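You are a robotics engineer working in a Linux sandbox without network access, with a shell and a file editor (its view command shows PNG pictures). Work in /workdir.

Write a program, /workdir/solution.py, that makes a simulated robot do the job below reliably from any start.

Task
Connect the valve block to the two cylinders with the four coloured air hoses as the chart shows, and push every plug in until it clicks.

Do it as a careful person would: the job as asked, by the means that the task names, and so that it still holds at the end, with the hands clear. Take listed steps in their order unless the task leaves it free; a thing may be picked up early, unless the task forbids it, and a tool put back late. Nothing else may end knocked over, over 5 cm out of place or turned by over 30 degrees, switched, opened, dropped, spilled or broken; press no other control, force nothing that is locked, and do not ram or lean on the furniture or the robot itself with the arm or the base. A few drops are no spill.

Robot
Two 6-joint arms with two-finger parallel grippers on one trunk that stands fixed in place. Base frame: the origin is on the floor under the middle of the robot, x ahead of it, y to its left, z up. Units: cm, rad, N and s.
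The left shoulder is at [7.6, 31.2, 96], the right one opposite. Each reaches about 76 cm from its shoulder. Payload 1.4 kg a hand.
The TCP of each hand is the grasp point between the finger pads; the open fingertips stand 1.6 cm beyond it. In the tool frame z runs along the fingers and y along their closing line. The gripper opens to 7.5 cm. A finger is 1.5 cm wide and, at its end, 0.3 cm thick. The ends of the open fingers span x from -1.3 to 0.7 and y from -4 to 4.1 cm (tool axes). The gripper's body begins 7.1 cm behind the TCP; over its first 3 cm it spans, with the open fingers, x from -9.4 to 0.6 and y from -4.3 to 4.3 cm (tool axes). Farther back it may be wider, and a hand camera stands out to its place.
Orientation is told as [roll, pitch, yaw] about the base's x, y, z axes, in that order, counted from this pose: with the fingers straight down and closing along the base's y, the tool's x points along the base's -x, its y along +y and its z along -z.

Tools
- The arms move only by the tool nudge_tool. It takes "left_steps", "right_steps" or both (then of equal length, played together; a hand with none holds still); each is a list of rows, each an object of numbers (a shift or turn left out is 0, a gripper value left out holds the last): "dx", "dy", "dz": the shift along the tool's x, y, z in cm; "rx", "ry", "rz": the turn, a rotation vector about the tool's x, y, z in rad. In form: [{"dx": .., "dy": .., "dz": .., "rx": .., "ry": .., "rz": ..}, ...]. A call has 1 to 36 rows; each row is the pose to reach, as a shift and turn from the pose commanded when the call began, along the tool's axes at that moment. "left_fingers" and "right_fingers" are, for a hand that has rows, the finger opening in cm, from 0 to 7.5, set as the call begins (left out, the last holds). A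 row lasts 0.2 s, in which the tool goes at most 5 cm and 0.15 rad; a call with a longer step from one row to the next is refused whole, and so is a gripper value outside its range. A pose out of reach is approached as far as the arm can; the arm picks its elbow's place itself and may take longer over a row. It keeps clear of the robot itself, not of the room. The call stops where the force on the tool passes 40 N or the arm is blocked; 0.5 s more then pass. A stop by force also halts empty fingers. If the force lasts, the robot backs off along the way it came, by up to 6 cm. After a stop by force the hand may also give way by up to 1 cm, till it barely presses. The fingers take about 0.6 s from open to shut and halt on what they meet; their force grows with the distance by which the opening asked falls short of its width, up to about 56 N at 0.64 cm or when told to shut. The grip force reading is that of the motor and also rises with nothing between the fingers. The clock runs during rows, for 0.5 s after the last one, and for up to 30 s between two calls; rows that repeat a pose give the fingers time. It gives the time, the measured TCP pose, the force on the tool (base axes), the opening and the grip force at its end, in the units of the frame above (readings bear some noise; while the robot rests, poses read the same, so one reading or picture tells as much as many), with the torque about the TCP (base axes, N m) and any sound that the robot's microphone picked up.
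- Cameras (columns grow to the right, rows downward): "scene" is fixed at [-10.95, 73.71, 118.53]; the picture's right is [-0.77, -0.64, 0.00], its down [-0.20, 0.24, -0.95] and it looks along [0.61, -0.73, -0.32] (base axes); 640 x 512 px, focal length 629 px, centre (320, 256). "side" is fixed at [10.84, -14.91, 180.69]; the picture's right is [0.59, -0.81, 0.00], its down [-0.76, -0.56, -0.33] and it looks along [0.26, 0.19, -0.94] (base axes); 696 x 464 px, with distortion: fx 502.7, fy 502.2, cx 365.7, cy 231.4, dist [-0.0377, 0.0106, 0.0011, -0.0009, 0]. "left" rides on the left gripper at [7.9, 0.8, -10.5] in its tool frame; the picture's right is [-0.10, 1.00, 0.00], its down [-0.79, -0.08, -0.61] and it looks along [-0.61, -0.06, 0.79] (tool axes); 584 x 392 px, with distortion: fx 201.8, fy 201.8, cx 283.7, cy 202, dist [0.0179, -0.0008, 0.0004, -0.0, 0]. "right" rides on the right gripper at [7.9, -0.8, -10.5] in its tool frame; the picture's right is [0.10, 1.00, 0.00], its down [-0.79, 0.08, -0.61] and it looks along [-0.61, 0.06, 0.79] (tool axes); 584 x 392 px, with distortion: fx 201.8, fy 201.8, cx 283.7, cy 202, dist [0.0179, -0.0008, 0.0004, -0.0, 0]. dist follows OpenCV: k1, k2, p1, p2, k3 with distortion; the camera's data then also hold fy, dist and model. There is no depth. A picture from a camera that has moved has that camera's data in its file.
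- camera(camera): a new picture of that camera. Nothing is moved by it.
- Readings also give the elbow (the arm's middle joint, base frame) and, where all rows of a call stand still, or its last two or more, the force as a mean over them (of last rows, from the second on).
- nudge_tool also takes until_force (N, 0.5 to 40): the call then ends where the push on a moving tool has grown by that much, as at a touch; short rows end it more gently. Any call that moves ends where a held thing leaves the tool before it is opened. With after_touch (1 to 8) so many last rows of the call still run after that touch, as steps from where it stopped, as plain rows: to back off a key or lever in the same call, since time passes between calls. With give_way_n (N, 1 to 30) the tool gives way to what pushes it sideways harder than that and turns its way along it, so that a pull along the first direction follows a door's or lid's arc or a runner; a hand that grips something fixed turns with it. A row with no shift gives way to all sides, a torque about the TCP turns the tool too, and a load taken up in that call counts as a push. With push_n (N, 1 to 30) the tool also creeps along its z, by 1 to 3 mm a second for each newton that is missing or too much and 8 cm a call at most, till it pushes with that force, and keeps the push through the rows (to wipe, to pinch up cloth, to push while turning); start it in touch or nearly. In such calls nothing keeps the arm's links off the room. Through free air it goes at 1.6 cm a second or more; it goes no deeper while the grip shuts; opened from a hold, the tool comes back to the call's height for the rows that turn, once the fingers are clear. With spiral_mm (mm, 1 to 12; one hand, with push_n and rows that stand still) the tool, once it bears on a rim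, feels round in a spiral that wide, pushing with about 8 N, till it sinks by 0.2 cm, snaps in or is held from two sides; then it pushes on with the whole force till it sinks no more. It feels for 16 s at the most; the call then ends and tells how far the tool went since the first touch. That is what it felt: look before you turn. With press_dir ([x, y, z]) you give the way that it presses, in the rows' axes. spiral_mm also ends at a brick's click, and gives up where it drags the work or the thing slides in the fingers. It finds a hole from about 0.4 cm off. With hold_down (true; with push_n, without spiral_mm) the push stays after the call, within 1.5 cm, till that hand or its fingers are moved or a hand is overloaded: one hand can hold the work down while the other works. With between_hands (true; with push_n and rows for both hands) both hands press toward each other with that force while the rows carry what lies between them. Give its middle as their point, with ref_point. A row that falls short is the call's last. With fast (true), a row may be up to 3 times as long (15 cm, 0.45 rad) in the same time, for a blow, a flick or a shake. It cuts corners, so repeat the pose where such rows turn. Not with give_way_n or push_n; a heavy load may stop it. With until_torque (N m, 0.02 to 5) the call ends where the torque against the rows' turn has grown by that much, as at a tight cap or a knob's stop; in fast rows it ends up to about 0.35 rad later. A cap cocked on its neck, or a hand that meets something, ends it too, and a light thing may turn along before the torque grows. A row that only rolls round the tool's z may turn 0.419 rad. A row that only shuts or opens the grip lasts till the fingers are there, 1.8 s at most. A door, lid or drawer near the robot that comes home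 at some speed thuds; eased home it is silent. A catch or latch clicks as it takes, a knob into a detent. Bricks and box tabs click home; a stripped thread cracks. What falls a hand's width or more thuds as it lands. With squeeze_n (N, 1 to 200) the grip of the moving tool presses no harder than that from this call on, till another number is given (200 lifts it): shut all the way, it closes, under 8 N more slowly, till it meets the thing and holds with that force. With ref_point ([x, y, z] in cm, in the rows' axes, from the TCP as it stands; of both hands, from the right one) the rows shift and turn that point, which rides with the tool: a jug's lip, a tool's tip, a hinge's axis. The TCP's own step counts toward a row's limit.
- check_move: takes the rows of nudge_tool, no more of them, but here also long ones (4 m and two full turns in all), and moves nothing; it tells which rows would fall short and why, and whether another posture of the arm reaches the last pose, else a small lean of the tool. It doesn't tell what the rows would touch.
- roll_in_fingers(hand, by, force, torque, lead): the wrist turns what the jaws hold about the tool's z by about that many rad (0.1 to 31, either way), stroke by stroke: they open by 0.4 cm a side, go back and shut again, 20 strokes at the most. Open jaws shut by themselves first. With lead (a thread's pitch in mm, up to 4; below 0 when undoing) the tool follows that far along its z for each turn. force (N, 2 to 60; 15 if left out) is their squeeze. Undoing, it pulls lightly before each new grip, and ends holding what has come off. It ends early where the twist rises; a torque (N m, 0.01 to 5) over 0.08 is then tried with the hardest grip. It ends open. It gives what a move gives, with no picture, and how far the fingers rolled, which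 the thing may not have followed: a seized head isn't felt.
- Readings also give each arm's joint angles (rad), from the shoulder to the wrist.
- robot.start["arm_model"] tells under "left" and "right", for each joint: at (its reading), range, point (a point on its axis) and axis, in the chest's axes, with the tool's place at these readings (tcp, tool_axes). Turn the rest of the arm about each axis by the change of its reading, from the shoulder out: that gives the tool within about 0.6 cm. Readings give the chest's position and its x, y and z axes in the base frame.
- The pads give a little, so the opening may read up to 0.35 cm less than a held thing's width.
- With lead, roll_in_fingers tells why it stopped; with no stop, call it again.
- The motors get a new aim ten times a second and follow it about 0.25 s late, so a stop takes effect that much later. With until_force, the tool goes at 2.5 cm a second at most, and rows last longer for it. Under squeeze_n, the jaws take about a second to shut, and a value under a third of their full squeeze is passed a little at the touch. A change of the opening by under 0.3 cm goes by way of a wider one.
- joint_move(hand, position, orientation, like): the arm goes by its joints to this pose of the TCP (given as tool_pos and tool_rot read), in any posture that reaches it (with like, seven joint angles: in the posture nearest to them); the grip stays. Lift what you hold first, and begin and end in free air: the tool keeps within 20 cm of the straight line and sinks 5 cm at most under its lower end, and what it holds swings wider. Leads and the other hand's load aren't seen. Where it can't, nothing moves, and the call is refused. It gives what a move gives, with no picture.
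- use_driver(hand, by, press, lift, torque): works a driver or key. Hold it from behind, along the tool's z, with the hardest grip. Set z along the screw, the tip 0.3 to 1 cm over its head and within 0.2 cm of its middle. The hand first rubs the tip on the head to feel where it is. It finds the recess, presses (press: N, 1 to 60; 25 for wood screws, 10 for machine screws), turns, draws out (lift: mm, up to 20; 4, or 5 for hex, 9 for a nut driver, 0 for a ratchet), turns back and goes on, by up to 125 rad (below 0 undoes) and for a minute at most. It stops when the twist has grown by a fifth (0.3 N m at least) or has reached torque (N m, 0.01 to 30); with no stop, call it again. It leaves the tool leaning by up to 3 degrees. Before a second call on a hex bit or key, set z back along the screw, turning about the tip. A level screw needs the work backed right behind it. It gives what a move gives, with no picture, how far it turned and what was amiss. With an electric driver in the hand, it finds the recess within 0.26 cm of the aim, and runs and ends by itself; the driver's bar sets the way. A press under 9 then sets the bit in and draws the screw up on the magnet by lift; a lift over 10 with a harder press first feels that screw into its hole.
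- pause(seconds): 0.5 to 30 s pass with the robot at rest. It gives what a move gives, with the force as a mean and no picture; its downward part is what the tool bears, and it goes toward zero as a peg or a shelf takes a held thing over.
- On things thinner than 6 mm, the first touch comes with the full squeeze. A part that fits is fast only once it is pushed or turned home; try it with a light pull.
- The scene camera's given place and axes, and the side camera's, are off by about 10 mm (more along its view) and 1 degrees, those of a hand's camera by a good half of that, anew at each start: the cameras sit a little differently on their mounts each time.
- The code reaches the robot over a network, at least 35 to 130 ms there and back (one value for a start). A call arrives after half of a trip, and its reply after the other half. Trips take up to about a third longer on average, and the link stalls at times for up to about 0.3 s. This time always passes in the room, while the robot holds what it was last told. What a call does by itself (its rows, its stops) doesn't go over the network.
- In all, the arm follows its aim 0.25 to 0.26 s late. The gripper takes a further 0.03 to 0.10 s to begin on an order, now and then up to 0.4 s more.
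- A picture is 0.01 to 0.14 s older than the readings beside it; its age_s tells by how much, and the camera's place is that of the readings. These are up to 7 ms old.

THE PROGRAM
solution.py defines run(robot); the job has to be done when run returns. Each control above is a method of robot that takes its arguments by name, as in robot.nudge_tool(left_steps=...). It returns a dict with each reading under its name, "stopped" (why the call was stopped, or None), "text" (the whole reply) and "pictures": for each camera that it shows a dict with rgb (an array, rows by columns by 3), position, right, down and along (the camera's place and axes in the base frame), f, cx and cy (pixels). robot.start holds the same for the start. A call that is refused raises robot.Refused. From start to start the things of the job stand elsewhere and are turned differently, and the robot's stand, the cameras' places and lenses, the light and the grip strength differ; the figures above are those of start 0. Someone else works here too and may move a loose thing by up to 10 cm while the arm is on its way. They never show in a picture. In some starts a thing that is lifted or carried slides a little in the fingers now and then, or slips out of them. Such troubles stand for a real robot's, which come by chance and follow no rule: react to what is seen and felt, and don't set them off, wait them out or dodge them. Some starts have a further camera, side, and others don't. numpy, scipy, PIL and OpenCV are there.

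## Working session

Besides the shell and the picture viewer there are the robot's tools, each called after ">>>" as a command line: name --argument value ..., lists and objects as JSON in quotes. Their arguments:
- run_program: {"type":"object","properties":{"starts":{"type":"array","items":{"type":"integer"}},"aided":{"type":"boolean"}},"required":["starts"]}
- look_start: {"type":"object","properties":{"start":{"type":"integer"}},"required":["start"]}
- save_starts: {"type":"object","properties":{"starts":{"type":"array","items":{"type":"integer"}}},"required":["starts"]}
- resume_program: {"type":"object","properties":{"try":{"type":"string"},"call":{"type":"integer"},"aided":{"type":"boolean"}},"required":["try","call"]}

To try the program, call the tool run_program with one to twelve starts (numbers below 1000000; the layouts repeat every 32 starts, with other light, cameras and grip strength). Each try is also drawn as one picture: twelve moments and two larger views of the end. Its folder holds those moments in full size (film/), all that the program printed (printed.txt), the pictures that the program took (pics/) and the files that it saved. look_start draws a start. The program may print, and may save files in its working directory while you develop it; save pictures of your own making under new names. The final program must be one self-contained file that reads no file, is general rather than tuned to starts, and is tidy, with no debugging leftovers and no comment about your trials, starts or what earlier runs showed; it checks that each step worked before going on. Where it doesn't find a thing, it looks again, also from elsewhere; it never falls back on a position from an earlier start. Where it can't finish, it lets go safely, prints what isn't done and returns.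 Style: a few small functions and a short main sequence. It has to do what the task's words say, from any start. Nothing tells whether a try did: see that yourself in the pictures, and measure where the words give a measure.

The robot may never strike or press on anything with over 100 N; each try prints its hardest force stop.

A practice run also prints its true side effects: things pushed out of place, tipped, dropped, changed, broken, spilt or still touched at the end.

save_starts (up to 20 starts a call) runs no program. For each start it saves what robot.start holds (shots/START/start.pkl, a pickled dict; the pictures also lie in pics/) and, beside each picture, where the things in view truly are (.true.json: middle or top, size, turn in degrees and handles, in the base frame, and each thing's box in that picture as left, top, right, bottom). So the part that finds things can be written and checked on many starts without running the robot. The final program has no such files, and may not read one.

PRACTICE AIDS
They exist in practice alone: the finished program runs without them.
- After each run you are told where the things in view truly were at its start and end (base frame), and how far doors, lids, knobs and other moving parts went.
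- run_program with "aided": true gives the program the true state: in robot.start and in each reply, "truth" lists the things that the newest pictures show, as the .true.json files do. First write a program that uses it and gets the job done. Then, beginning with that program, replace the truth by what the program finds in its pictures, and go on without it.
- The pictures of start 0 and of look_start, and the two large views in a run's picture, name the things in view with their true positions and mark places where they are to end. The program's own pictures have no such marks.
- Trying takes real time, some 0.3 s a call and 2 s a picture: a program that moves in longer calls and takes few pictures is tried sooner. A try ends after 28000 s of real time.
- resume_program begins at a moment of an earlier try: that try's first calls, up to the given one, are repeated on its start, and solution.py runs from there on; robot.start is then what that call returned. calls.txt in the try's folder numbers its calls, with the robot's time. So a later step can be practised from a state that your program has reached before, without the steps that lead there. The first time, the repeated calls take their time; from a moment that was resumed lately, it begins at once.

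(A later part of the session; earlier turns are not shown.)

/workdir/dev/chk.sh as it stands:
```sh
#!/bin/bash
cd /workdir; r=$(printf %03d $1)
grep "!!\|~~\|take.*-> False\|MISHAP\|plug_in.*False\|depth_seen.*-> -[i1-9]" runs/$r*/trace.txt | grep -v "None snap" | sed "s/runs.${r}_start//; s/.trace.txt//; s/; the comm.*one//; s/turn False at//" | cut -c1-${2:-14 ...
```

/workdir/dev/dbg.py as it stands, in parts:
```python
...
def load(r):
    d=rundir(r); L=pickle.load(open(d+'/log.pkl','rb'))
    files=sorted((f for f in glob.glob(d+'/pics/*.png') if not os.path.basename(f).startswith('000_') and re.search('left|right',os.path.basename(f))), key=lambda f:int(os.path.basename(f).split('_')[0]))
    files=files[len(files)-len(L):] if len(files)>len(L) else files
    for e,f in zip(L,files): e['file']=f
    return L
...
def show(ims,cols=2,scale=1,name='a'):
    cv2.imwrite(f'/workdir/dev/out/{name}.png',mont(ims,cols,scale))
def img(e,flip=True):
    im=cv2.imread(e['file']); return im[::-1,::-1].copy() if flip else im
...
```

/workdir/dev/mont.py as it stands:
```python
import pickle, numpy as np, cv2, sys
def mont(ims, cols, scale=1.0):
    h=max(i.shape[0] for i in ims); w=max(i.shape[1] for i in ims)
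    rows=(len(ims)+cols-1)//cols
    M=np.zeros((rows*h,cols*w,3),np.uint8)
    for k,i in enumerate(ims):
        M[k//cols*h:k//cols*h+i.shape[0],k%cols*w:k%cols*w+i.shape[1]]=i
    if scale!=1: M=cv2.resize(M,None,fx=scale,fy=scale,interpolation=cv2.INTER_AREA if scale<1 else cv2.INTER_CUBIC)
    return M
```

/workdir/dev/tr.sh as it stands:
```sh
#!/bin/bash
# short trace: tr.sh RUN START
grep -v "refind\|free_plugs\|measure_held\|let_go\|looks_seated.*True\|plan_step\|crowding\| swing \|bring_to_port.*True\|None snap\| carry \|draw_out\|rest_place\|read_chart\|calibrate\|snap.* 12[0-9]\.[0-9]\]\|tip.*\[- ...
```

>>> run_program --starts '[215,247,279,311,221,218,209,208,227,230,226,240]'

```text
start 215: the program ran to its end; ended at 688 s after 394 calls; force stops 0; side effects: none; picture: runs/041_start215/film.png
truly, at the start (base frame, cm): red air hose middle [55.3, -39.1, 74.8]; red plug middle [67.4, -35.8, 74.9], turned 21.0 degrees; red plug middle [66.9, -41.9, 74.9], turned 17.0 degrees; yellow air hose middle [55.0, 19.4, 74.9]; yellow plug middle [60.9, 16.7, 74.9], turned -168.0 degrees; yellow plug middle [62.1, 10.7, 74.9], turned 9.0 degrees; blue air hose middle [46.4, -36.6, 74.4]; blue plug middle [55.9, -28.8, 74.9], turned 23.0 degrees; blue plug middle [58.4, -34.4, 74.9], turned 26.0 degrees; green air hose middle [37.9, 46.8, 74.4]; green plug middle [49.9, 44.2, 74.9], turned -27.0 degrees; green plug middle [47.1, 38.7, 74.9], turned -25.0 degrees
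truly, at the end (base frame, cm): red air hose middle [35.2, 6.7, 77.4]; red plug middle [46.9, 11.2, 78.5], turned -93.0 degrees; red plug middle [46.9, 4.3, 78.5], turned 6.0 degrees; yellow air hose middle [37.4, -8.2, 76.8]; yellow plug middle [46.9, 0.0, 78.5], turned 56.0 degrees; yellow plug middle [46.9, -20.8, 78.5], turned -64.0 degrees; blue air hose middle [36.2, 6.2, 77.0]; blue plug middle [46.9, 16.8, 78.5], turned -83.0 degrees; blue plug middle [46.9, -4.1, 78.5], turned 84.0 degrees; green air hose middle [35.2, -11.8, 76.7]; green plug middle [46.9, -8.3, 78.5], turned -37.0 degrees; green plug middle [46.8, -15.2, 78.5], turned -96.0 degrees
All eight plugs clicked home.
real 706 cpu 98

start 247: the program ran to its end; ended at 674 s after 380 calls; force stops 0; side effects: none; picture: runs/041_start247/film.png
truly, at the start (base frame, cm): red air hose middle [55.3, -39.1, 74.8]; red plug middle [67.4, -35.8, 74.9], turned 21.0 degrees; red plug middle [66.9, -41.9, 74.9], turned 17.0 degrees; yellow air hose middle [55.0, 19.4, 74.9]; yellow plug middle [60.9, 16.7, 74.9], turned -168.0 degrees; yellow plug middle [62.1, 10.7, 74.9], turned 9.0 degrees; blue air hose middle [46.4, -36.6, 74.4]; blue plug middle [55.9, -28.8, 74.9], turned 23.0 degrees; blue plug middle [58.4, -34.4, 74.9], turned 26.0 degrees; green air hose middle [37.9, 46.8, 74.4]; green plug middle [49.9, 44.2, 74.9], turned -27.0 degrees; green plug middle [47.1, 38.7, 74.9], turned -25.0 degrees
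truly, at the end (base frame, cm): red air hose middle [35.2, 6.7, 77.3]; red plug middle [46.9, 11.2, 78.5], turned -92.0 degrees; red plug middle [46.9, 4.3, 78.5], turned 36.0 degrees; yellow air hose middle [37.4, -8.1, 76.7]; yellow plug middle [46.9, 0.0, 78.5], turned -70.0 degrees; yellow plug middle [46.9, -20.8, 78.5], turned 21.0 degrees; blue air hose middle [36.2, 6.2, 76.9]; blue plug middle [46.9, 16.8, 78.5], turned -20.0 degrees; blue plug middle [46.9, -4.1, 78.5], turned 53.0 degrees; green air hose middle [35.2, -11.8, 76.6]; green plug middle [46.9, -8.3, 78.5], turned -21.0 degrees; green plug middle [46.9, -15.2, 78.5], turned -84.0 degrees
All eight plugs clicked home.
real 678 cpu 98

start 279: the program ran to its end; ended at 787 s after 450 calls; force stops 2, the hardest at 40 N; side effects: none; picture: runs/041_start279/film.png
truly, at the start (base frame, cm): red air hose middle [55.3, -39.1, 74.8]; red plug middle [67.4, -35.8, 74.9], turned 21.0 degrees; red plug middle [66.9, -41.9, 74.9], turned 17.0 degrees; yellow air hose middle [55.0, 19.4, 74.9]; yellow plug middle [60.9, 16.7, 74.9], turned -168.0 degrees; yellow plug middle [62.1, 10.7, 74.9], turned 9.0 degrees; blue air hose middle [46.4, -36.6, 74.4]; blue plug middle [55.9, -28.8, 74.9], turned 23.0 degrees; blue plug middle [58.4, -34.4, 74.9], turned 26.0 degrees; green air hose middle [37.9, 46.8, 74.4]; green plug middle [49.9, 44.2, 74.9], turned -27.0 degrees; green plug middle [47.1, 38.7, 74.9], turned -25.0 degrees
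truly, at the end (base frame, cm): red air hose middle [35.2, 6.7, 77.4]; red plug middle [46.9, 11.2, 78.5], turned -93.0 degrees; red plug middle [46.9, 4.3, 78.5], turned 28.0 degrees; yellow air hose middle [37.5, -8.1, 76.7]; yellow plug middle [46.9, 0.1, 78.5], turned -84.0 degrees; yellow plug middle [46.9, -20.8, 78.5], turned 38.0 degrees; blue air hose middle [36.2, 6.2, 77.0]; blue plug middle [46.9, 16.8, 78.5], turned 84.0 degrees; blue plug middle [46.9, -4.1, 78.5], turned 57.0 degrees; green air hose middle [35.2, -11.7, 76.5]; green plug middle [46.9, -8.3, 78.5], turned -16.0 degrees; green plug middle [46.9, -15.2, 78.4], turned -74.0 degrees
All eight plugs clicked home.
real 769 cpu 117

start 311: the program ran to its end; ended at 656 s after 372 calls; force stops 0; side effects: none; picture: runs/041_start311/film.png
truly, at the start (base frame, cm): red air hose middle [55.3, -39.1, 74.8]; red plug middle [67.4, -35.8, 74.9], turned 21.0 degrees; red plug middle [66.9, -41.9, 74.9], turned 17.0 degrees; yellow air hose middle [55.0, 19.4, 74.9]; yellow plug middle [60.9, 16.7, 74.9], turned -168.0 degrees; yellow plug middle [62.1, 10.7, 74.9], turned 9.0 degrees; blue air hose middle [46.4, -36.6, 74.4]; blue plug middle [55.9, -28.8, 74.9], turned 23.0 degrees; blue plug middle [58.4, -34.4, 74.9], turned 26.0 degrees; green air hose middle [37.9, 46.8, 74.4]; green plug middle [49.9, 44.2, 74.9], turned -27.0 degrees; green plug middle [47.1, 38.7, 74.9], turned -25.0 degrees
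truly, at the end (base frame, cm): red air hose middle [35.2, 6.7, 77.1]; red plug middle [46.9, 11.2, 78.5], turned -91.0 degrees; red plug middle [46.9, 4.3, 78.5], turned 42.0 degrees; yellow air hose middle [37.7, -7.8, 76.8]; yellow plug middle [46.9, 0.0, 78.5], turned 20.0 degrees; yellow plug middle [46.9, -20.8, 78.5], turned -2.0 degrees; blue air hose middle [36.2, 6.3, 76.7]; blue plug middle [46.9, 16.8, 78.5], turned -66.0 degrees; blue plug middle [46.9, -4.1, 78.5], turned -44.0 degrees; green air hose middle [35.2, -11.7, 76.7]; green plug middle [46.9, -8.3, 78.5], turned -49.0 degrees; green plug middle [46.9, -15.2, 78.5], turned -93.0 degrees
All eight plugs clicked home.
real 651 cpu 81

start 221: the program ran to its end; ended at 487 s after 291 calls; force stops 0; side effects: none; picture: runs/041_start221/film.png
truly, at the start (base frame, cm): red air hose middle [35.1, -33.8, 74.9]; red plug middle [46.9, -31.3, 74.9], turned 177.0 degrees; red plug middle [47.1, -36.1, 74.9], turned -179.0 degrees; yellow air hose middle [47.2, 20.9, 74.4]; yellow plug middle [56.3, 27.1, 74.9], turned 42.0 degrees; yellow plug middle [59.9, 22.1, 74.9], turned -8.0 degrees; blue air hose middle [42.1, -31.9, 74.4]; blue plug middle [52.3, -25.5, 74.9], turned 0.0 degrees; blue plug middle [54.9, -32.3, 74.9], turned -3.0 degrees; green air hose middle [58.7, 33.1, 74.4]; green plug middle [70.9, 34.3, 74.9], turned -10.0 degrees; green plug middle [69.9, 28.2, 74.9], turned -8.0 degrees
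truly, at the end (base frame, cm): red air hose middle [35.2, 7.8, 76.7]; red plug middle [46.9, 11.2, 78.5], turned 100.0 degrees; red plug middle [46.9, 4.3, 78.5], turned -7.0 degrees; yellow air hose middle [36.7, -9.1, 76.4]; yellow plug middle [46.9, 0.1, 78.5], turned -74.0 degrees; yellow plug middle [46.9, -20.8, 78.5], turned -20.0 degrees; blue air hose middle [36.2, 6.4, 76.7]; blue plug middle [46.9, 16.8, 78.5], turned -64.0 degrees; blue plug middle [46.9, -4.1, 78.5], turned 59.0 degrees; green air hose middle [35.2, -11.7, 76.6]; green plug middle [46.9, -8.3, 78.5], turned -57.0 degrees; green plug middle [46.9, -15.2, 78.5], turned 105.0 degrees
All eight plugs clicked home.
real 510 cpu 61

start 218: the program ran to its end; ended at 573 s after 354 calls; force stops 0; side effects: none; picture: runs/041_start218/film.png
truly, at the start (base frame, cm): red air hose middle [46.6, -54.5, 74.4]; red plug middle [56.6, -47.5, 74.9], turned 21.0 degrees; red plug middle [58.8, -53.3, 74.9], turned 21.0 degrees; yellow air hose middle [57.4, 19.2, 74.4]; yellow plug middle [69.6, 19.3, 74.9], turned -14.0 degrees; yellow plug middle [68.1, 13.3, 74.9], turned -12.0 degrees; blue air hose middle [44.1, -41.4, 74.4]; blue plug middle [54.9, -35.7, 74.9], turned 12.0 degrees; blue plug middle [56.3, -41.7, 74.9], turned 16.0 degrees; green air hose middle [45.5, 33.3, 74.4]; green plug middle [57.7, 32.0, 74.9], turned -21.0 degrees; green plug middle [55.6, 26.2, 74.9], turned -19.0 degrees
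truly, at the end (base frame, cm): red air hose middle [35.2, -2.3, 76.7]; red plug middle [46.9, 1.2, 78.5], turned -169.0 degrees; red plug middle [46.9, -5.7, 78.5], turned 46.0 degrees; yellow air hose middle [36.3, -20.3, 76.3]; yellow plug middle [46.9, -9.9, 78.5], turned -33.0 degrees; yellow plug middle [46.9, -30.8, 78.5], turned 69.0 degrees; blue air hose middle [36.2, -3.6, 76.7]; blue plug middle [46.9, 6.8, 78.5], turned -73.0 degrees; blue plug middle [46.9, -14.0, 78.5], turned 38.0 degrees; green air hose middle [35.2, -21.7, 76.5]; green plug middle [46.9, -18.3, 78.5], turned 58.0 degrees; green plug middle [46.9, -25.2, 78.5], turned 89.0 degrees
All eight plugs clicked home.
real 593 cpu 69

start 209: the program ran to its end; ended at 469 s after 291 calls; force stops 0; side effects: none; picture: runs/041_start209/film.png
truly, at the start (base frame, cm): red air hose middle [42.5, -46.4, 74.4]; red plug middle [54.5, -46.2, 74.9], turned -21.0 degrees; red plug middle [53.6, -51.9, 74.9], turned -14.0 degrees; yellow air hose middle [40.0, 18.0, 74.4]; yellow plug middle [51.0, 23.5, 74.9], turned 12.0 degrees; yellow plug middle [52.3, 17.4, 74.9], turned 14.0 degrees; blue air hose middle [40.2, -33.3, 74.6]; blue plug middle [51.5, -32.1, 75.1], turned -166.0 degrees; blue plug middle [51.1, -37.2, 74.9], turned 179.0 degrees; green air hose middle [44.5, 37.9, 74.4]; green plug middle [56.8, 39.2, 74.9], turned -9.0 degrees; green plug middle [55.8, 33.0, 74.9], turned -7.0 degrees
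truly, at the end (base frame, cm): red air hose middle [35.1, 2.7, 76.9]; red plug middle [46.9, 6.2, 78.5], turned -161.0 degrees; red plug middle [46.9, -0.7, 78.5], turned 25.0 degrees; yellow air hose middle [36.3, -15.4, 76.4]; yellow plug middle [46.9, -4.9, 78.5], turned 10.0 degrees; yellow plug middle [46.9, -25.8, 78.5], turned 64.0 degrees; blue air hose middle [36.2, 1.4, 77.0]; blue plug middle [46.9, -9.1, 78.5], turned -150.0 degrees; blue plug middle [46.9, 11.8, 78.5], turned 142.0 degrees; green air hose middle [35.2, -16.7, 76.4]; green plug middle [46.9, -13.3, 78.5], turned 7.0 degrees; green plug middle [46.9, -20.2, 78.5], turned -52.0 degrees
All eight plugs clicked home.
real 494 cpu 60

start 208: the program ran to its end; ended at 640 s after 377 calls; force stops 0; side effects: none; picture: runs/041_start208/film.png
truly, at the start (base frame, cm): red air hose middle [48.3, -34.4, 74.8]; red plug middle [59.0, -38.0, 75.2], turned 171.0 degrees; red plug middle [56.3, -42.9, 74.9], turned -133.0 degrees; yellow air hose middle [41.3, 22.2, 74.4]; yellow plug middle [51.9, 28.3, 74.9], turned 15.0 degrees; yellow plug middle [53.5, 22.3, 74.9], turned 18.0 degrees; blue air hose middle [45.7, -35.3, 74.9]; blue plug middle [54.6, -26.8, 74.9], turned -159.0 degrees; blue plug middle [57.3, -31.7, 74.9], turned -149.0 degrees; green air hose middle [32.2, 41.4, 74.4]; green plug middle [44.5, 42.3, 74.9], turned -10.0 degrees; green plug middle [43.3, 36.2, 74.9], turned -10.0 degrees
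truly, at the end (base frame, cm): red air hose middle [36.2, 8.2, 79.6]; red plug middle [46.9, 11.2, 78.5], turned -90.0 degrees; red plug middle [46.9, 4.3, 78.5], turned -89.0 degrees; yellow air hose middle [36.3, -10.3, 76.4]; yellow plug middle [46.9, 0.1, 78.5], turned 22.0 degrees; yellow plug middle [46.9, -20.8, 78.5], turned -67.0 degrees; blue air hose middle [36.2, 6.3, 77.0]; blue plug middle [46.9, 16.8, 78.5], turned -87.0 degrees; blue plug middle [46.9, -4.1, 78.5], turned 68.0 degrees; green air hose middle [35.2, -11.7, 76.4]; green plug middle [46.9, -8.3, 78.5], turned -33.0 degrees; green plug middle [46.9, -15.2, 78.5], turned 16.0 degrees
All eight plugs clicked home.
real 691 cpu 81

start 227: the program ran to its end; ended at 541 s after 347 calls; force stops 0; side effects: none; picture: runs/041_start227/film.png
truly, at the start (base frame, cm): red air hose middle [57.9, -39.0, 74.9]; red plug middle [70.6, -37.5, 74.9], turned 15.0 degrees; red plug middle [68.2, -43.3, 74.9], turned -106.0 degrees; yellow air hose middle [46.3, 24.1, 74.4]; yellow plug middle [58.6, 22.0, 74.9], turned -17.0 degrees; yellow plug middle [55.7, 16.5, 74.9], turned -10.0 degrees; blue air hose middle [45.7, -37.7, 74.4]; blue plug middle [55.2, -29.9, 74.9], turned 23.0 degrees; blue plug middle [57.8, -35.6, 74.9], turned 1.0 degrees; green air hose middle [51.2, 33.3, 74.4]; green plug middle [63.3, 34.4, 74.9], turned -23.0 degrees; green plug middle [62.6, 28.2, 74.9], turned -16.0 degrees
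truly, at the end (base frame, cm): red air hose middle [35.7, -0.2, 77.8]; red plug middle [46.9, 6.2, 78.5], turned -90.0 degrees; red plug middle [46.9, -0.7, 78.5], turned -74.0 degrees; yellow air hose middle [36.3, -15.4, 76.4]; yellow plug middle [46.9, -4.9, 78.5], turned -65.0 degrees; yellow plug middle [46.9, -25.8, 78.5], turned 84.0 degrees; blue air hose middle [36.2, 1.3, 76.8]; blue plug middle [46.9, 11.8, 78.5], turned -62.0 degrees; blue plug middle [46.9, -9.1, 78.5], turned 43.0 degrees; green air hose middle [35.2, -16.7, 76.5]; green plug middle [46.9, -13.3, 78.5], turned -14.0 degrees; green plug middle [46.9, -20.2, 78.5], turned 38.0 degrees
All eight plugs clicked home.
real 580 cpu 62

start 230: the program ran to its end; ended at 503 s after 314 calls; force stops 0; side effects: none; picture: runs/041_start230/film.png
truly, at the start (base frame, cm): red air hose middle [55.2, -18.1, 75.1]; red plug middle [66.8, -15.6, 74.9], turned -176.0 degrees; red plug middle [66.9, -21.8, 74.9], turned 21.0 degrees; yellow air hose middle [44.0, 37.1, 74.4]; yellow plug middle [56.3, 38.1, 74.9], turned -10.0 degrees; yellow plug middle [55.2, 32.0, 74.9], turned -7.0 degrees; blue air hose middle [40.0, -19.0, 74.4]; blue plug middle [52.1, -17.2, 74.9], turned -4.0 degrees; blue plug middle [51.4, -23.4, 74.9], turned -3.0 degrees; green air hose middle [43.7, 47.9, 74.4]; green plug middle [55.7, 50.3, 74.9], turned -4.0 degrees; green plug middle [55.4, 44.1, 74.9], turned -2.0 degrees
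truly, at the end (base frame, cm): red air hose middle [35.3, 18.6, 77.2]; red plug middle [46.9, 21.2, 78.5], turned -92.0 degrees; red plug middle [46.9, 14.3, 78.5], turned -70.0 degrees; yellow air hose middle [36.3, -0.4, 76.4]; yellow plug middle [46.8, 10.1, 78.5], turned -50.0 degrees; yellow plug middle [46.9, -10.8, 78.5], turned 72.0 degrees; blue air hose middle [36.2, 16.3, 76.8]; blue plug middle [46.9, 26.8, 78.5], turned -9.0 degrees; blue plug middle [46.9, 5.9, 78.5], turned 45.0 degrees; green air hose middle [35.2, -1.8, 76.5]; green plug middle [46.9, 1.7, 78.5], turned -39.0 degrees; green plug middle [46.9, -5.2, 78.5], turned -129.0 degrees
All eight plugs clicked home.
real 513 cpu 61

start 226: the program ran to its end; ended at 695 s after 430 calls; force stops 0; side effects: none; picture: runs/041_start226/film.png
truly, at the start (base frame, cm): red air hose middle [47.3, -43.6, 74.4]; red plug middle [58.6, -38.9, 74.9], turned 8.0 degrees; red plug middle [59.5, -45.1, 74.9], turned 8.0 degrees; yellow air hose middle [55.4, 20.6, 78.3]; yellow plug middle [64.1, 27.3, 74.9], turned 17.0 degrees; yellow plug middle [66.4, 21.5, 74.9], turned -36.0 degrees; blue air hose middle [34.9, -37.2, 74.4]; blue plug middle [43.5, -28.4, 74.9], turned 30.0 degrees; blue plug middle [46.7, -33.7, 74.9], turned 33.0 degrees; green air hose middle [36.6, 30.9, 74.4]; green plug middle [48.8, 32.6, 74.9], turned -7.0 degrees; green plug middle [48.1, 26.4, 74.9], turned -5.0 degrees
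truly, at the end (base frame, cm): red air hose middle [35.1, 7.7, 77.0]; red plug middle [46.9, 11.2, 78.5], turned -115.0 degrees; red plug middle [46.9, 4.3, 78.5], turned 104.0 degrees; yellow air hose middle [36.1, -10.5, 76.9]; yellow plug middle [46.9, 0.1, 78.5], turned 90.0 degrees; yellow plug middle [46.9, -20.7, 78.5], turned 88.0 degrees; blue air hose middle [36.2, 6.1, 77.0]; blue plug middle [46.9, 16.8, 78.5], turned -89.0 degrees; blue plug middle [46.9, -4.1, 78.5], turned 89.0 degrees; green air hose middle [35.1, -11.6, 77.2]; green plug middle [46.9, -8.3, 78.5], turned 102.0 degrees; green plug middle [46.9, -15.2, 78.5], turned 81.0 degrees
All eight plugs clicked home.
real 712 cpu 87

start 240: the program ran to its end; ended at 2431 s after 1613 calls; force stops 0; side effects: none; picture: runs/041_start240/film.png
truly, at the start (base frame, cm): red air hose middle [48.3, -34.4, 74.8]; red plug middle [59.0, -38.0, 75.2], turned 171.0 degrees; red plug middle [56.3, -42.9, 74.9], turned -133.0 degrees; yellow air hose middle [41.3, 22.2, 74.4]; yellow plug middle [51.9, 28.3, 74.9], turned 15.0 degrees; yellow plug middle [53.5, 22.3, 74.9], turned 18.0 degrees; blue air hose middle [45.7, -35.3, 74.9]; blue plug middle [54.6, -26.8, 74.9], turned -159.0 degrees; blue plug middle [57.3, -31.7, 74.9], turned -149.0 degrees; green air hose middle [32.2, 41.4, 74.4]; green plug middle [44.5, 42.3, 74.9], turned -10.0 degrees; green plug middle [43.3, 36.2, 74.9], turned -10.0 degrees
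truly, at the end (base frame, cm): red air hose middle [30.1, 9.2, 71.9]; red plug middle [27.8, 8.3, 54.2], turned -87.0 degrees; red plug middle [46.3, 11.1, 78.5], turned -88.0 degrees; yellow air hose middle [36.3, -10.4, 76.4]; yellow plug middle [46.9, 0.1, 78.5], turned 32.0 degrees; yellow plug middle [46.9, -20.8, 78.5], turned -6.0 degrees; blue air hose middle [32.8, -3.0, 76.0]; blue plug middle [36.1, 10.6, 74.9], turned -39.0 degrees; blue plug middle [46.8, -4.1, 78.5], turned -88.0 degrees; green air hose middle [35.2, -11.7, 76.4]; green plug middle [46.9, -8.3, 78.5], turned -32.0 degrees; green plug middle [46.9, -15.2, 78.5], turned 41.0 degrees
Not connected: port A, B, 1
real 2078 cpu 222
```

```bash
cd /workdir; cp dev/main.py dev/keep/v10.py; cat dev/sum.sh; dev/chk.sh 41 | grep -v "^240" ; dev/sum.sh 41 240 | head -120
```

```text
#!/bin/bash
# unusual events only
/workdir/dev/tr.sh $1 $2 | grep -v "push from\|tip \|snap\|study\| locate\|lay_down" | sed 's/lean //; s/ at / /; s/ -> None//; s/stopped in row.*hand): //; s/; the comm.*//; s/Plan//' | cut -c1-${3:-110}
208:279   484    !! SHORT ['draw_out'] left h: row 18 (row 18: the arm would meet the robot's body; short by 0.5 cm and 0.0 rad)
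215:157   282    !! ['swing'] stopped in row 7 (right hand): the held thing left the tool
218:245   397    ~~ bent ['study'] left 3.1 row 0/20 [ 34. -15.  91.] end [ 0.  0.  0.  0. -0.  0.]
226:126   201  plug_in  yellow left 2 -> False 
226:247   405  plug_in  blue left A -> False 
226:269   436  plug_in  blue left A -> False 
279: 45    60    ~~ bent ['take'] left 2.5 row 7/15 [56. 18. 91.] end [-0.01 -0.67  0.46 -0.06  0.01  0.01]
279: 61    92    ~~ bent ['take'] left 2.5 row 9/15 [57. 22. 91.] end [-0.01 -0.87  0.58 -0.08  0.01  0.01]
279: 80   134    ~~ bent ['let_go'] left 3.4 row 4/5 [60. 18. 91.] end [ 3.15 -2.37  2.8   0.1   0.08 -0.05]
279: 81   136  take  yellow Plan(left <14.2 17.6 0.90 y-42 p0> lean 0.41  -4.3,0.0 None) -> False 
279: 94   159  take  yellow Plan(left <14.0 17.6 0.90 y-48 p0> lean 0.41  -3.9,0.0 None) -> False 
279: 94   159    ~~ bent ['study'] left 2.7 row 0/10 [59. 18. 91.] end [ 0.  0.  0. -0. -0. -0.]
279: 99   165    ~~ bent ['take'] left 3.4 row 10/11 [58. 19. 90.] end [ 6.91 -6.91 10.21  0.3   0.18 -0.08]
279:100   172    !! ['take'] stopped in row 20 (left hand): the force on the tool passed its limit at 40 N (the readings are from after the 
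279:102   174  take  yellow Plan(left <11.8 16.6 0.90 y-72 p0> lean 0.30  -5.1,0.0 None) -> False 
279:119   213    !! ['lay_down'] stopped in row 7 (left hand): the force on the tool passed its limit at 40 N (the readings are from after t
279:119   213 MISHAP in lay_down
311:338   601    !! ['carry'] stopped in row 8 (right hand): the held thing left the tool
311:338   601 MISHAP in bring_to_port
 51    68  take  yellow (L <3.3 30.3 0.90 y15 p1> 0.65 -0.5,0.0 2) -> True 
 68   107  plug_in  yellow L 2 -> True 
 85   130  take  yellow (R <-7.5 -10.0 0.92 y-37 p2> 0.65 -0.5,0.0 D) -> True 
 97   152  plug_in  yellow R D -> True 
115   173   take  red (R <7.9 -40.3 0.90 y-53 p-1> 0.30 -0.3,0.0 None) -> True 
123   194  set_aside  red [  7.46 -27.59] 
137   210  take  blue (R <11.0 -29.6 1.02 y69 p7> 0.65 -0.5,0.0 3) -> True 
154   248  plug_in  blue R 3 -> True 
171   271  take  blue (L <-6.4 9.2 0.88 y32 p-1> 0.65 -0.5,0.0 A) -> True 
183   294  plug_in  blue L A -> True 
205   320  take  red (R <-3.9 -48.9 1.11 y40 p7> 0.65 -0.5,0.0 1) -> True 
232   392  plug_in  red R 1 -> True 
246   420  take  red (L <-3.5 7.7 0.90 y6 p0> 0.30 -5.9,0.0 None) -> True 
263   446  take  red (L <-1.6 9.9 0.95 y-7 p0> 0.85 -0.7,0.0 B) -> False 
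273   458  take  red (L <-1.7 9.6 0.87 y-3 p-0> 0.85 -0.7,0.0 B) -> False 
281   474  take  red (L <-1.7 9.7 0.90 y0 p0> 0.45 -4.7,0.0 None) -> True 
300   500  take  red (L <-3.3 11.0 0.93 y9 p1> 0.75 -0.5,0.0 B) -> True 
357   586  plug_in  red L B -> False 
389   641  take  red (L <-1.6 6.6 0.90 y-12 p0> 0.30 -13.0,0.0 None) -> True 
421   684  take  red (L <-1.7 6.4 0.90 y-12 p0> 0.30 -13.0,0.0 None) -> True 
453   727  take  red (L <-1.8 6.5 0.90 y-12 p0> 0.60 -13.0,0.0 None) -> True 
485   768  take  red (L <-1.8 6.1 0.90 y-12 p0> 0.60 -13.0,0.0 None) -> True 
517   809  take  red (L <-1.8 6.1 0.90 y-12 p0> 0.00 -13.0,0.0 None) -> True 
549   852  take  red (L <-1.3 7.5 0.90 y0 p0> 0.30 -13.0,0.0 None) -> True 
567   874  take  red (L <-6.5 12.2 0.98 y14 p5> 0.65 -0.5,0.0 B) -> True 
579   895  plug_in  red L B -> True 
595   914  take  green (L <-4.0 44.4 0.93 y-13 p2> 0.65 -0.5,0.0 4) -> True 
612   952  plug_in  green L 4 -> True 
629   975  take  green (R <-4.0 -13.7 0.93 y-14 p2> 0.65 -0.5,0.0 C) -> True 
641   996  plug_in  green R C -> True 
646  1006  depth_seen pic191/11 red 1 -> -inf 
646  1006  depth_seen pic191/11 red B -> 0.05 
646  1006  depth_seen pic191/11 yellow 2 -> 0.04 
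646  1006  depth_seen pic191/11 yellow D -> 0.05 
646  1006  depth_seen pic191/11 green 4 -> 0.05 
646  1006  depth_seen pic191/11 green C -> 0.06 
646  1006  depth_seen pic191/11 blue 3 -> 0.01 
646  1006  depth_seen pic191/11 blue A -> -0.05 
648  1008  depth_seen pic192/12 red 1 -> -inf 
650  1010  depth_seen pic193/11 red 1 -> -inf 
652  1012  depth_seen pic194/12 red 1 -> -inf 
652  1012 inspect  
678  1043    !! SHORT ['take'] L h: row 7 (row 7: the arm would meet the robot's body; short by 0.5 cm and 0.0
680  1047  take  red (L <-6.4 13.1 0.90 y0 p0> 0.30 -13.0,0.0 None) -> True 
709  1083    !! SHORT ['take'] L h: row 6 (row 6: the arm would meet the robot's body; short by 0.4 cm and 0.0
713  1089  take  red (L <-7.5 11.3 0.90 y6 p0> 0.30 -13.0,0.0 None) -> False 
737  1135  take  red (L <-2.5 17.5 0.90 y18 p0> 0.30 -13.0,0.0 None) -> True 
767  1175    !! SHORT ['take'] L h: row 7 (row 7: the arm would meet the robot's body; short by 0.5 cm and 0.0
769  1178  take  red (L <-6.5 12.7 0.90 y0 p0> 0.30 -13.0,0.0 None) -> True 
798  1214    !! SHORT ['take'] L h: row 7 (row 7: the arm would meet the robot's body; short by 0.6 cm and 0.0
802  1221  take  red (L <-7.5 11.3 0.90 y6 p0> 0.30 -13.0,0.0 None) -> False 
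826  1267  take  red (L <-3.6 17.8 0.90 y24 p0> 0.30 -13.0,0.0 None) -> True 
855  1305    !! SHORT ['take'] L h: row 6 (row 6: the arm would meet the robot's body; short by 0.4 cm and 0.0
856  1306    !! SHORT ['take'] L h: row 1 (row 1: the arm would meet the robot's body; short by 0.4 cm and 0.0
860  1312  take  red (L <-6.5 11.6 0.90 y-6 p0> 0.60 -13.0,0.0 None) -> False 
882  1353    !! SHORT ['take'] L h: row 9 (row 9: the arm would meet the robot's body; short by 0.4 cm and 0.0
884  1357  take  red (L <-5.5 15.4 0.90 y6 p0> 0.30 -13.0,0.0 None) -> True 
912  1393    !! SHORT ['take'] L h: row 8 (row 8: the arm would meet the robot's body; short by 1.6 cm and 0.0
913  1394    !! SHORT ['take'] L h: row 1 (row 1: the arm would meet the robot's body; short by 0.4 cm and 0.0
917  1400  take  red (L <-7.6 11.3 0.90 y6 p0> 0.60 -13.0,0.0 None) -> False 
941  1446  take  red (L <-2.4 17.8 0.90 y24 p0> 0.30 -13.0,0.0 None) -> True 
970  1486    !! SHORT ['take'] L h: row 7 (row 7: the arm would meet the robot's body; short by 0.5 cm and 0.0
971  1486    !! SHORT ['take'] L h: row 1 (row 1: the arm would meet the robot's body; short by 0.4 cm and 0.0
975  1492  take  red (L <-6.5 11.5 0.90 y-6 p0> 0.60 -13.0,0.0 None) -> False 
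997  1534    !! SHORT ['take'] L h: row 9 (row 9: the arm would meet the robot's body; short by 0.7 cm and 0.0
999  1537  take  red (L <-5.6 15.3 0.90 y6 p0> 0.30 -13.0,0.0 None) -> True 
1030  1580  take  red (L <-4.0 14.8 0.90 y18 p0> 0.30 -13.0,0.0 None) -> True 
1062  1625  take  red (L <-6.4 11.1 0.90 y-6 p0> 0.00 -13.0,0.0 None) -> True 
1090  1660    !! SHORT ['take'] L h: row 7 (row 7: the arm would meet the robot's body; short by 1.5 cm and 0.
1091  1661    !! SHORT ['take'] L h: row 1 (row 1: the arm would meet the robot's body; short by 0.4 cm and 0.
1095  1667  take  red (L <-8.4 11.2 0.90 y6 p0> 0.60 -13.0,0.0 None) -> False 
1119  1712  take  red (L <-2.2 18.1 0.90 y24 p0> 0.45 -13.0,0.0 None) -> True 
1125  1723  depth_seen pic337/12 red B -> -0.17 
1125  1723  depth_seen pic337/12 yellow 2 -> 0.03 
1125  1723  depth_seen pic337/12 yellow D -> 0.05 
1125  1723  depth_seen pic337/12 green 4 -> 0.06 
1125  1723  depth_seen pic337/12 green C -> 0.07 
1125  1723  depth_seen pic337/12 blue 3 -> -0.06 
1125  1723  depth_seen pic337/12 blue A -> -0.57 
1125  1723 inspect  
1153  1758  take  red (L <-1.7 15.5 0.90 y18 p0> 0.30 -13.0,0.0 None) -> True 
1183  1799    !! SHORT ['take'] L h: row 7 (row 7: the arm would meet the robot's body; short by 0.5 cm and 0.
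1185  1803  take  red (L <-6.6 10.2 0.90 y-6 p0> 0.30 -13.0,0.0 None) -> True 
1214  1840    !! SHORT ['take'] L h: row 9 (row 9: the arm would meet the robot's body; short by 0.4 cm and 0.
1216  1845  take  red (L <-5.6 11.1 0.90 y6 p0> 0.30 -13.0,0.0 None) -> True 
1245  1882    !! SHORT ['take'] L h: row 9 (row 9: the arm would meet the robot's body; short by 0.4 cm and 0.
1247  1886  take  red (L <-5.5 11.2 0.90 y6 p0> 0.30 -13.0,0.0 None) -> True 
1275  1921    !! SHORT ['take'] L h: row 7 (row 7: the arm would meet the robot's body; short by 1.5 cm and 0.
1276  1922    !! SHORT ['take'] L h: row 1 (row 1: the arm would meet the robot's body; short by 0.4 cm and 0.
1280  1928  take  red (L <-5.5 11.3 0.90 y6 p0> 0.60 -13.0,0.0 None) -> False 
1302  1969    !! SHORT ['take'] L h: row 11 (row 11: the arm would meet the robot's body; short by 0.7 cm and 
1304  1973  take  red (L <-6.1 15.0 0.90 y18 p0> 0.30 -13.0,0.0 None) -> True 
1332  2009    !! SHORT ['take'] L h: row 7 (row 7: the arm would meet the robot's body; short by 1.6 cm and 0.
1333  2010    !! SHORT ['take'] L h: row 1 (row 1: the arm would meet the robot's body; short by 0.3 cm and 0.
1337  2016  take  red (L <-5.5 11.3 0.90 y6 p0> 0.60 -13.0,0.0 None) -> False 
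1361  2062  take  red (L <-5.7 13.6 0.90 y12 p0> 0.15 -13.0,0.0 None) -> True 
1392  2103  take  red (L <-5.6 11.4 0.90 y6 p0> 0.00 -13.0,0.0 None) -> True 
1423  2145  take  red (L <-4.6 11.3 0.90 y6 p0> 0.00 -13.0,0.0 None) -> True 
1454  2188  take  red (L <-3.6 13.0 0.90 y12 p0> 0.30 -13.0,0.0 None) -> True 
1486  2231  take  red (L <-3.7 13.2 0.90 y12 p0> 0.30 -13.0,0.0 None) -> True 
1515  2268    !! SHORT ['take'] L h: row 8 (row 8: the arm would meet the robot's body; short by 0.8 cm and 0.
1516  2269    !! SHORT ['take'] L h: row 1 (row 1: the arm would meet the robot's body; short by 0.3 cm and 0.
1520  2275  take  red (L <-3.6 13.3 0.90 y12 p0> 0.60 -13.0,0.0 None) -> False 
1544  2321  take  red (L <-4.1 15.8 0.90 y18 p0> 0.30 -13.0,0.0 None) -> True 
1573  2359    !! SHORT ['take'] L h: row 7 (row 7: the arm would meet the robot's body; short by 0.7 cm and 0.
1574  2360    !! SHORT ['take'] L h: row 1 (row 1: the arm would meet the robot's body; short by 0.3 cm and 0.
1578  2366  take  red (L <-3.7 13.4 0.90 y12 p0> 0.60 -13.0,0.0 None) -> False 
1602  2412  take  red (L <-4.1 15.9 0.90 y18 p0> 0.30 -13.0,0.0 None) -> True 
1608  2422  depth_seen pic486/13 red B -> -0.62 
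1608  2422  depth_seen pic486/13 yellow 2 -> 0.05 
1608  2422  depth_seen pic486/13 yellow D -> 0.04 
1608  2422  depth_seen pic486/13 green 4 -> 0.05 
1608  2422  depth_seen pic486/13 green C -> 0.06 
1608  2422  depth_seen pic486/13 blue 3 -> -0.10 
1608  2422  depth_seen pic486/13 blue A -> -inf 
1610  2424  depth_seen pic487/14 red B -> -0.65 
1610  2424  depth_seen pic487/14 blue A -> -inf 
1612  2426  depth_seen pic488/14 red B -> -0.61 
1612  2426  depth_seen pic488/14 blue A -> -inf 
1612  2426 inspect  
```

View /workdir/runs/041_start240/film.png

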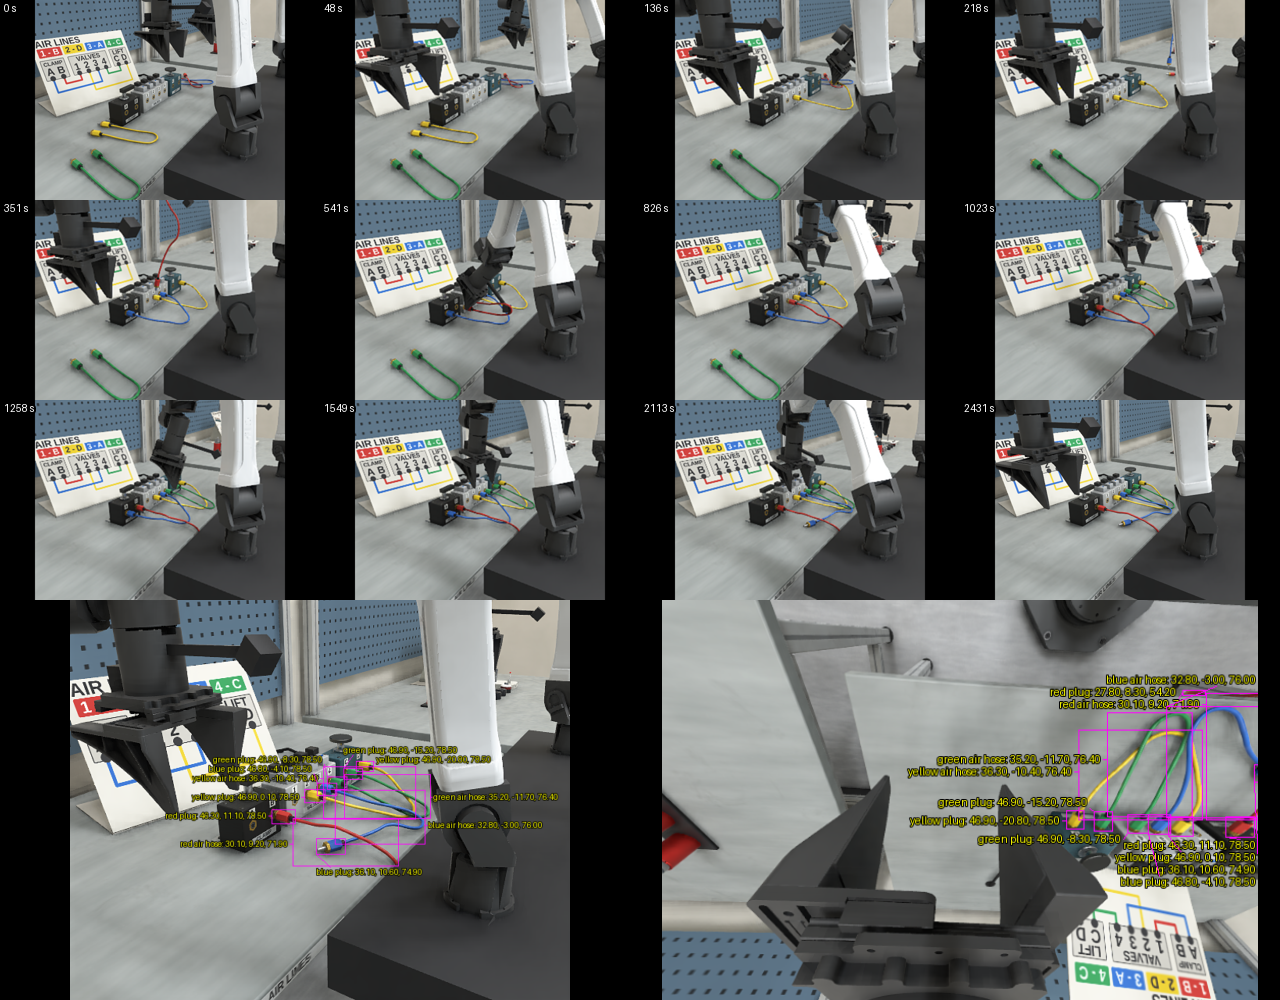

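```bash
cd /workdir; awk '$1>=205 && $1<=392' runs/041_start240/trace.txt | grep -v "crowding\|refind\|study\| locate\|tip_in" | cut -c1-170
```

```text
205   320   measure_held right red True -> pic62/12 held [ 1.34  0.02 -0.89] pitch 0.5 w 1.7
205   320  take  red Plan(right <-3.9 -48.9 1.11 y40 p7> lean 0.65 turn False at -0.5,0.0 1) -> True 
206   323  draw_out  Plan(right <-3.9 -48.9 1.11 y40 p7> lean 0.65 turn False at -0.5,0.0 1) -> None 
210   339   swing right <-9.2 6.3 12.00 y180 p-37> 4.20 -> None 
211   339   free_plugs  pic63/16 red -> [] 
213   343   free_plugs  pic64/17 red -> [] 
217   358   swing right <-9.2 6.3 12.00 y180 p-37> 6.20 -> None 
218   358   free_plugs  pic65/16 red -> [] 
220   364   free_plugs  pic66/17 red -> [] 
220   364  bring_to_port  red right 1 -> True 
222   371   measure_held right red -> pic67/16 held [ 1.25 -0.   -0.86] pitch 0.5 w 1.69
225   373   measure_held right red -> pic68/14 held [ 1.16 -0.01 -0.83] pitch 0.5 w 1.69
228   380   push from [-0.47 -0.07  0.32] F 5 -> False [-0.1  2.  -0.1]
230   385   push from [ 0.72  0.02 -0.27] F 22 -> False [2.4 3.5 1.2]
231   385   measure_held right red -> pic70/10 held [ 1.2  -0.   -0.85] pitch 0.4 w 1.66
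232   392    !! ['plug_in'] None snap
232   392   push from [ 1.38  0.05 -0.26] F 24 -> True [1.6 0.8 1.1]
232   392  plug_in  red right 1 -> True 
234   395  let_go right 3.10 -> None 
237   398    free_plugs  pic71/12 red -> [] 
240   401    free_plugs  pic72/13 red -> [<-3.5 7.0 1.09 y-3 p-1>] 
240   401  plan_step  red [<-3.5 7.0 1.09 y-3 p-1>] 1 -> Plan(left <-3.5 7.7 0.90 y6 p0> lean 0.30 turn False at -5.9,0.0 None) 
246   420  take  red Plan(left <-3.5 7.7 0.90 y6 p0> lean 0.30 turn False at -5.9,0.0 None) -> True 
247   424    !! SHORT ['draw_out'] left h: row 19 (row 19: the arm would meet the robot's body; short by 0.6 cm and 0.0 rad)
247   424  draw_out  Plan(left <-3.5 7.7 0.90 y6 p0> lean 0.30 turn False at -5.9,0.0 None) -> None 
247   424   rest_place  red left <-5.9 0.0 0.50 y180 p-17> None -> <-4.6 10.6 1.10 y0 p0> 
248   427   carry left <-10.5 10.6 6.00 y180 p-17> -> None 
249   428  lay_down  red left <-5.9 0.0 0.50 y180 p-17> None -> None 
251   432  let_go left 4.80 -> None 
254   434    free_plugs  pic73/13 red -> [<-1.6 9.9 0.95 y-7 p0>] 
254   434  plan_step  red [<-1.6 9.9 0.95 y-7 p0>] 2 -> Plan(left <-1.6 9.9 0.95 y-7 p0> lean 0.85 turn False at -0.7,0.0 B) 
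263   446   let_go left -> None 
263   446  take  red Plan(left <-1.6 9.9 0.95 y-7 p0> lean 0.85 turn False at -0.7,0.0 B) -> False 
266   449    free_plugs  pic77/15 red -> [<-1.7 9.6 0.87 y-3 p-0>] 
266   449  plan_step  red [<-1.7 9.6 0.87 y-3 p-0>] 3 -> Plan(left <-1.7 9.6 0.87 y-3 p-0> lean 0.85 turn False at -0.7,0.0 B) 
273   458   let_go left -> None 
273   458  take  red Plan(left <-1.7 9.6 0.87 y-3 p-0> lean 0.85 turn False at -0.7,0.0 B) -> False 
276   461    free_plugs  pic80/15 red -> [<-1.7 9.6 0.86 y-3 p-0>] 
276   461  plan_step  red [<-1.7 9.6 0.86 y-3 p-0>] 4 -> Plan(left <-1.7 9.7 0.90 y0 p0> lean 0.45 turn False at -4.7,0.0 None) 
281   474  take  red Plan(left <-1.7 9.7 0.90 y0 p0> lean 0.45 turn False at -4.7,0.0 None) -> True 
282   478  draw_out  Plan(left <-1.7 9.7 0.90 y0 p0> lean 0.45 turn False at -4.7,0.0 None) -> None 
282   478   rest_place  red left <-4.7 0.0 0.50 y180 p-26> None -> <-4.6 10.6 1.10 y0 p0> 
283   480   carry left <-9.3 10.6 6.00 y180 p-26> -> None 
284   482  lay_down  red left <-4.7 0.0 0.50 y180 p-26> None -> None 
286   485  let_go left 4.80 -> None 
289   488    free_plugs  pic81/13 red -> [<-3.3 11.0 0.93 y9 p1>] 
289   488  plan_step  red [<-3.3 11.0 0.93 y9 p1>] 5 -> Plan(left <-3.3 11.0 0.93 y9 p1> lean 0.75 turn False at -0.5,0.0 B) 
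300   500   measure_held left red True -> pic85/8 held [ 0.43  0.   -1.  ] pitch -6.1 w 1.66
300   500  take  red Plan(left <-3.3 11.0 0.93 y9 p1> lean 0.75 turn False at -0.5,0.0 B) -> True 
301   504  draw_out  Plan(left <-3.3 11.0 0.93 y9 p1> lean 0.75 turn False at -0.5,0.0 B) -> None 
302   505   carry left <-8.4 13.2 6.45 y-179 p-43> -> None 
302   505  bring_to_port  red left B -> True 
304   507   measure_held left red -> pic86/12 held [ 0.35 -0.02 -0.99] pitch -5.7 w 1.66
307   510   measure_held left red -> pic87/12 held [ 0.31 -0.02 -0.99] pitch -5.8 w 1.66
310   518   push from [-1.35  0.54 -0.5 ] F 5 -> False [-2.3  2.   1.9]
312   522   push from [-0.07  0.5  -0.75] F 0 -> False [ 7.5 -5.3 -5.2]
313   522   measure_held left red -> pic89/11 held [ 0.21 -0.   -0.92] pitch -5.5 w 1.66
315   524   measure_held left red -> pic90/13 held [ 0.36 -0.04 -0.99] pitch -5.5 w 1.66
318   526   measure_held left red -> pic91/11 held [ 0.06  0.   -0.9 ] pitch -5.4 w 1.66
321   535   push from [-1.39  0.56 -0.21] F 5 -> False [-2.4  1.  -0.2]
323   539   push from [-0.17  0.41 -0.64] F 0 -> False [ 8.1 -4.3 -3. ]
324   539   measure_held left red -> pic93/13 held [ 0.05  0.01 -0.89] pitch -5.2 w 1.66
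326   540   measure_held left red -> pic94/11 held [ 0.32 -0.01 -0.95] pitch -5.0 w 1.66
329   543   measure_held left red -> pic95/12 held [ 0.13  0.01 -0.92] pitch -4.8 w 1.66
332   552   push from [-1.18  0.46 -0.74] F 5 -> False [ 1.  -0.8 -1.4]
334   555   push from [-0.09  0.42 -0.79] F 0 -> False [ 7.6 -2.3 -2.3]
335   555   measure_held left red -> pic97/13 held [-0.04 -0.03 -0.97] pitch -4.8 w 1.66
337   557   measure_held left red -> pic98/10 held [ 0.34 -0.01 -0.96] pitch -4.6 w 1.66
340   560   measure_held left red -> pic99/11 held [ 0.27 -0.04 -0.94] pitch -4.7 w 1.66
343   567   push from [-1.21  0.43 -0.4 ] F 5 -> False [ 1.5 -1.3 -0.2]
345   571   push from [ 0.04  0.69 -0.59] F 0 -> False [ 5.3 -2.9 -2.9]
346   571   measure_held left red -> pic101/11 held [ 0.17 -0.04 -0.89] pitch -4.8 w 1.66
348   572   measure_held left red -> pic102/11 held [ 0.29 -0.05 -0.93] pitch -4.8 w 1.66
351   575   measure_held left red -> pic103/10 held [ 0.31 -0.04 -0.96] pitch -4.9 w 1.66
354   582   push from [-1.24  0.38 -0.36] F 5 -> False [ 1.1 -2.5 -0.4]
356   586   push from [ 0.13  0.06 -0.48] F 0 -> False [ 6.5 -3.5 -3. ]
357   586   measure_held left red -> pic105/10 held [ 0.17 -0.04 -0.99] pitch -5.0 w 1.66
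357   586  plug_in  red left B -> False 
357   586   rest_place  red left <-0.5 0.0 0.70 y180 p-43> None -> <-4.6 10.6 1.10 y0 p0> 
358   588   carry left <-5.1 10.6 6.00 y180 p-43> -> None 
359   590  lay_down  red left <-0.5 0.0 0.70 y180 p-43> None -> None 
361   593  let_go left 4.80 -> None 
364   596    free_plugs  pic106/10 red -> [] 
367   604    free_plugs  pic107/11 red -> [] 
369   610    free_plugs  pic108/16 red -> [] 
371   616   free_plugs  pic109/16 red -> [] 
373   618   free_plugs  pic110/13 red -> [] 
375   620   free_plugs  pic111/9 red -> [] 
377   623   free_plugs  pic112/15 red -> [] 
379   626   free_plugs  pic113/10 red -> [] 
381   628   free_plugs  pic114/11 red -> [] 
384   631  plan_step  red [] 6 -> Plan(left <-1.6 6.6 0.90 y-12 p0> lean 0.30 turn False at -13.0,0.0 None) 
389   641  take  red Plan(left <-1.6 6.6 0.90 y-12 p0> lean 0.30 turn False at -13.0,0.0 None) -> True 
390   643  draw_out  Plan(left <-1.6 6.6 0.90 y-12 p0> lean 0.30 turn False at -13.0,0.0 None) -> None 
390   643   rest_place  red left <-13.0 0.0 0.50 y180 p-17> None -> <-4.6 10.6 1.10 y0 p0> 
391   646    !! SHORT ['lay_down'] left h: row 10 (row 10: the arm would meet the robot's body; short by 0.6 cm and 0.0 rad)
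391   646  lay_down  red left <-13.0 0.0 0.50 y180 p-17> None -> None 
```

```bash
cd /workdir/dev; cat > t0.py <<'E'
from dbg import *
L=load((41,240))
show([img(L[k]) for k in (63,66,72,73,81,85,87,105,106,107,108,115)],cols=3)
E
python3 t0.py
```

```text
(no output)
```

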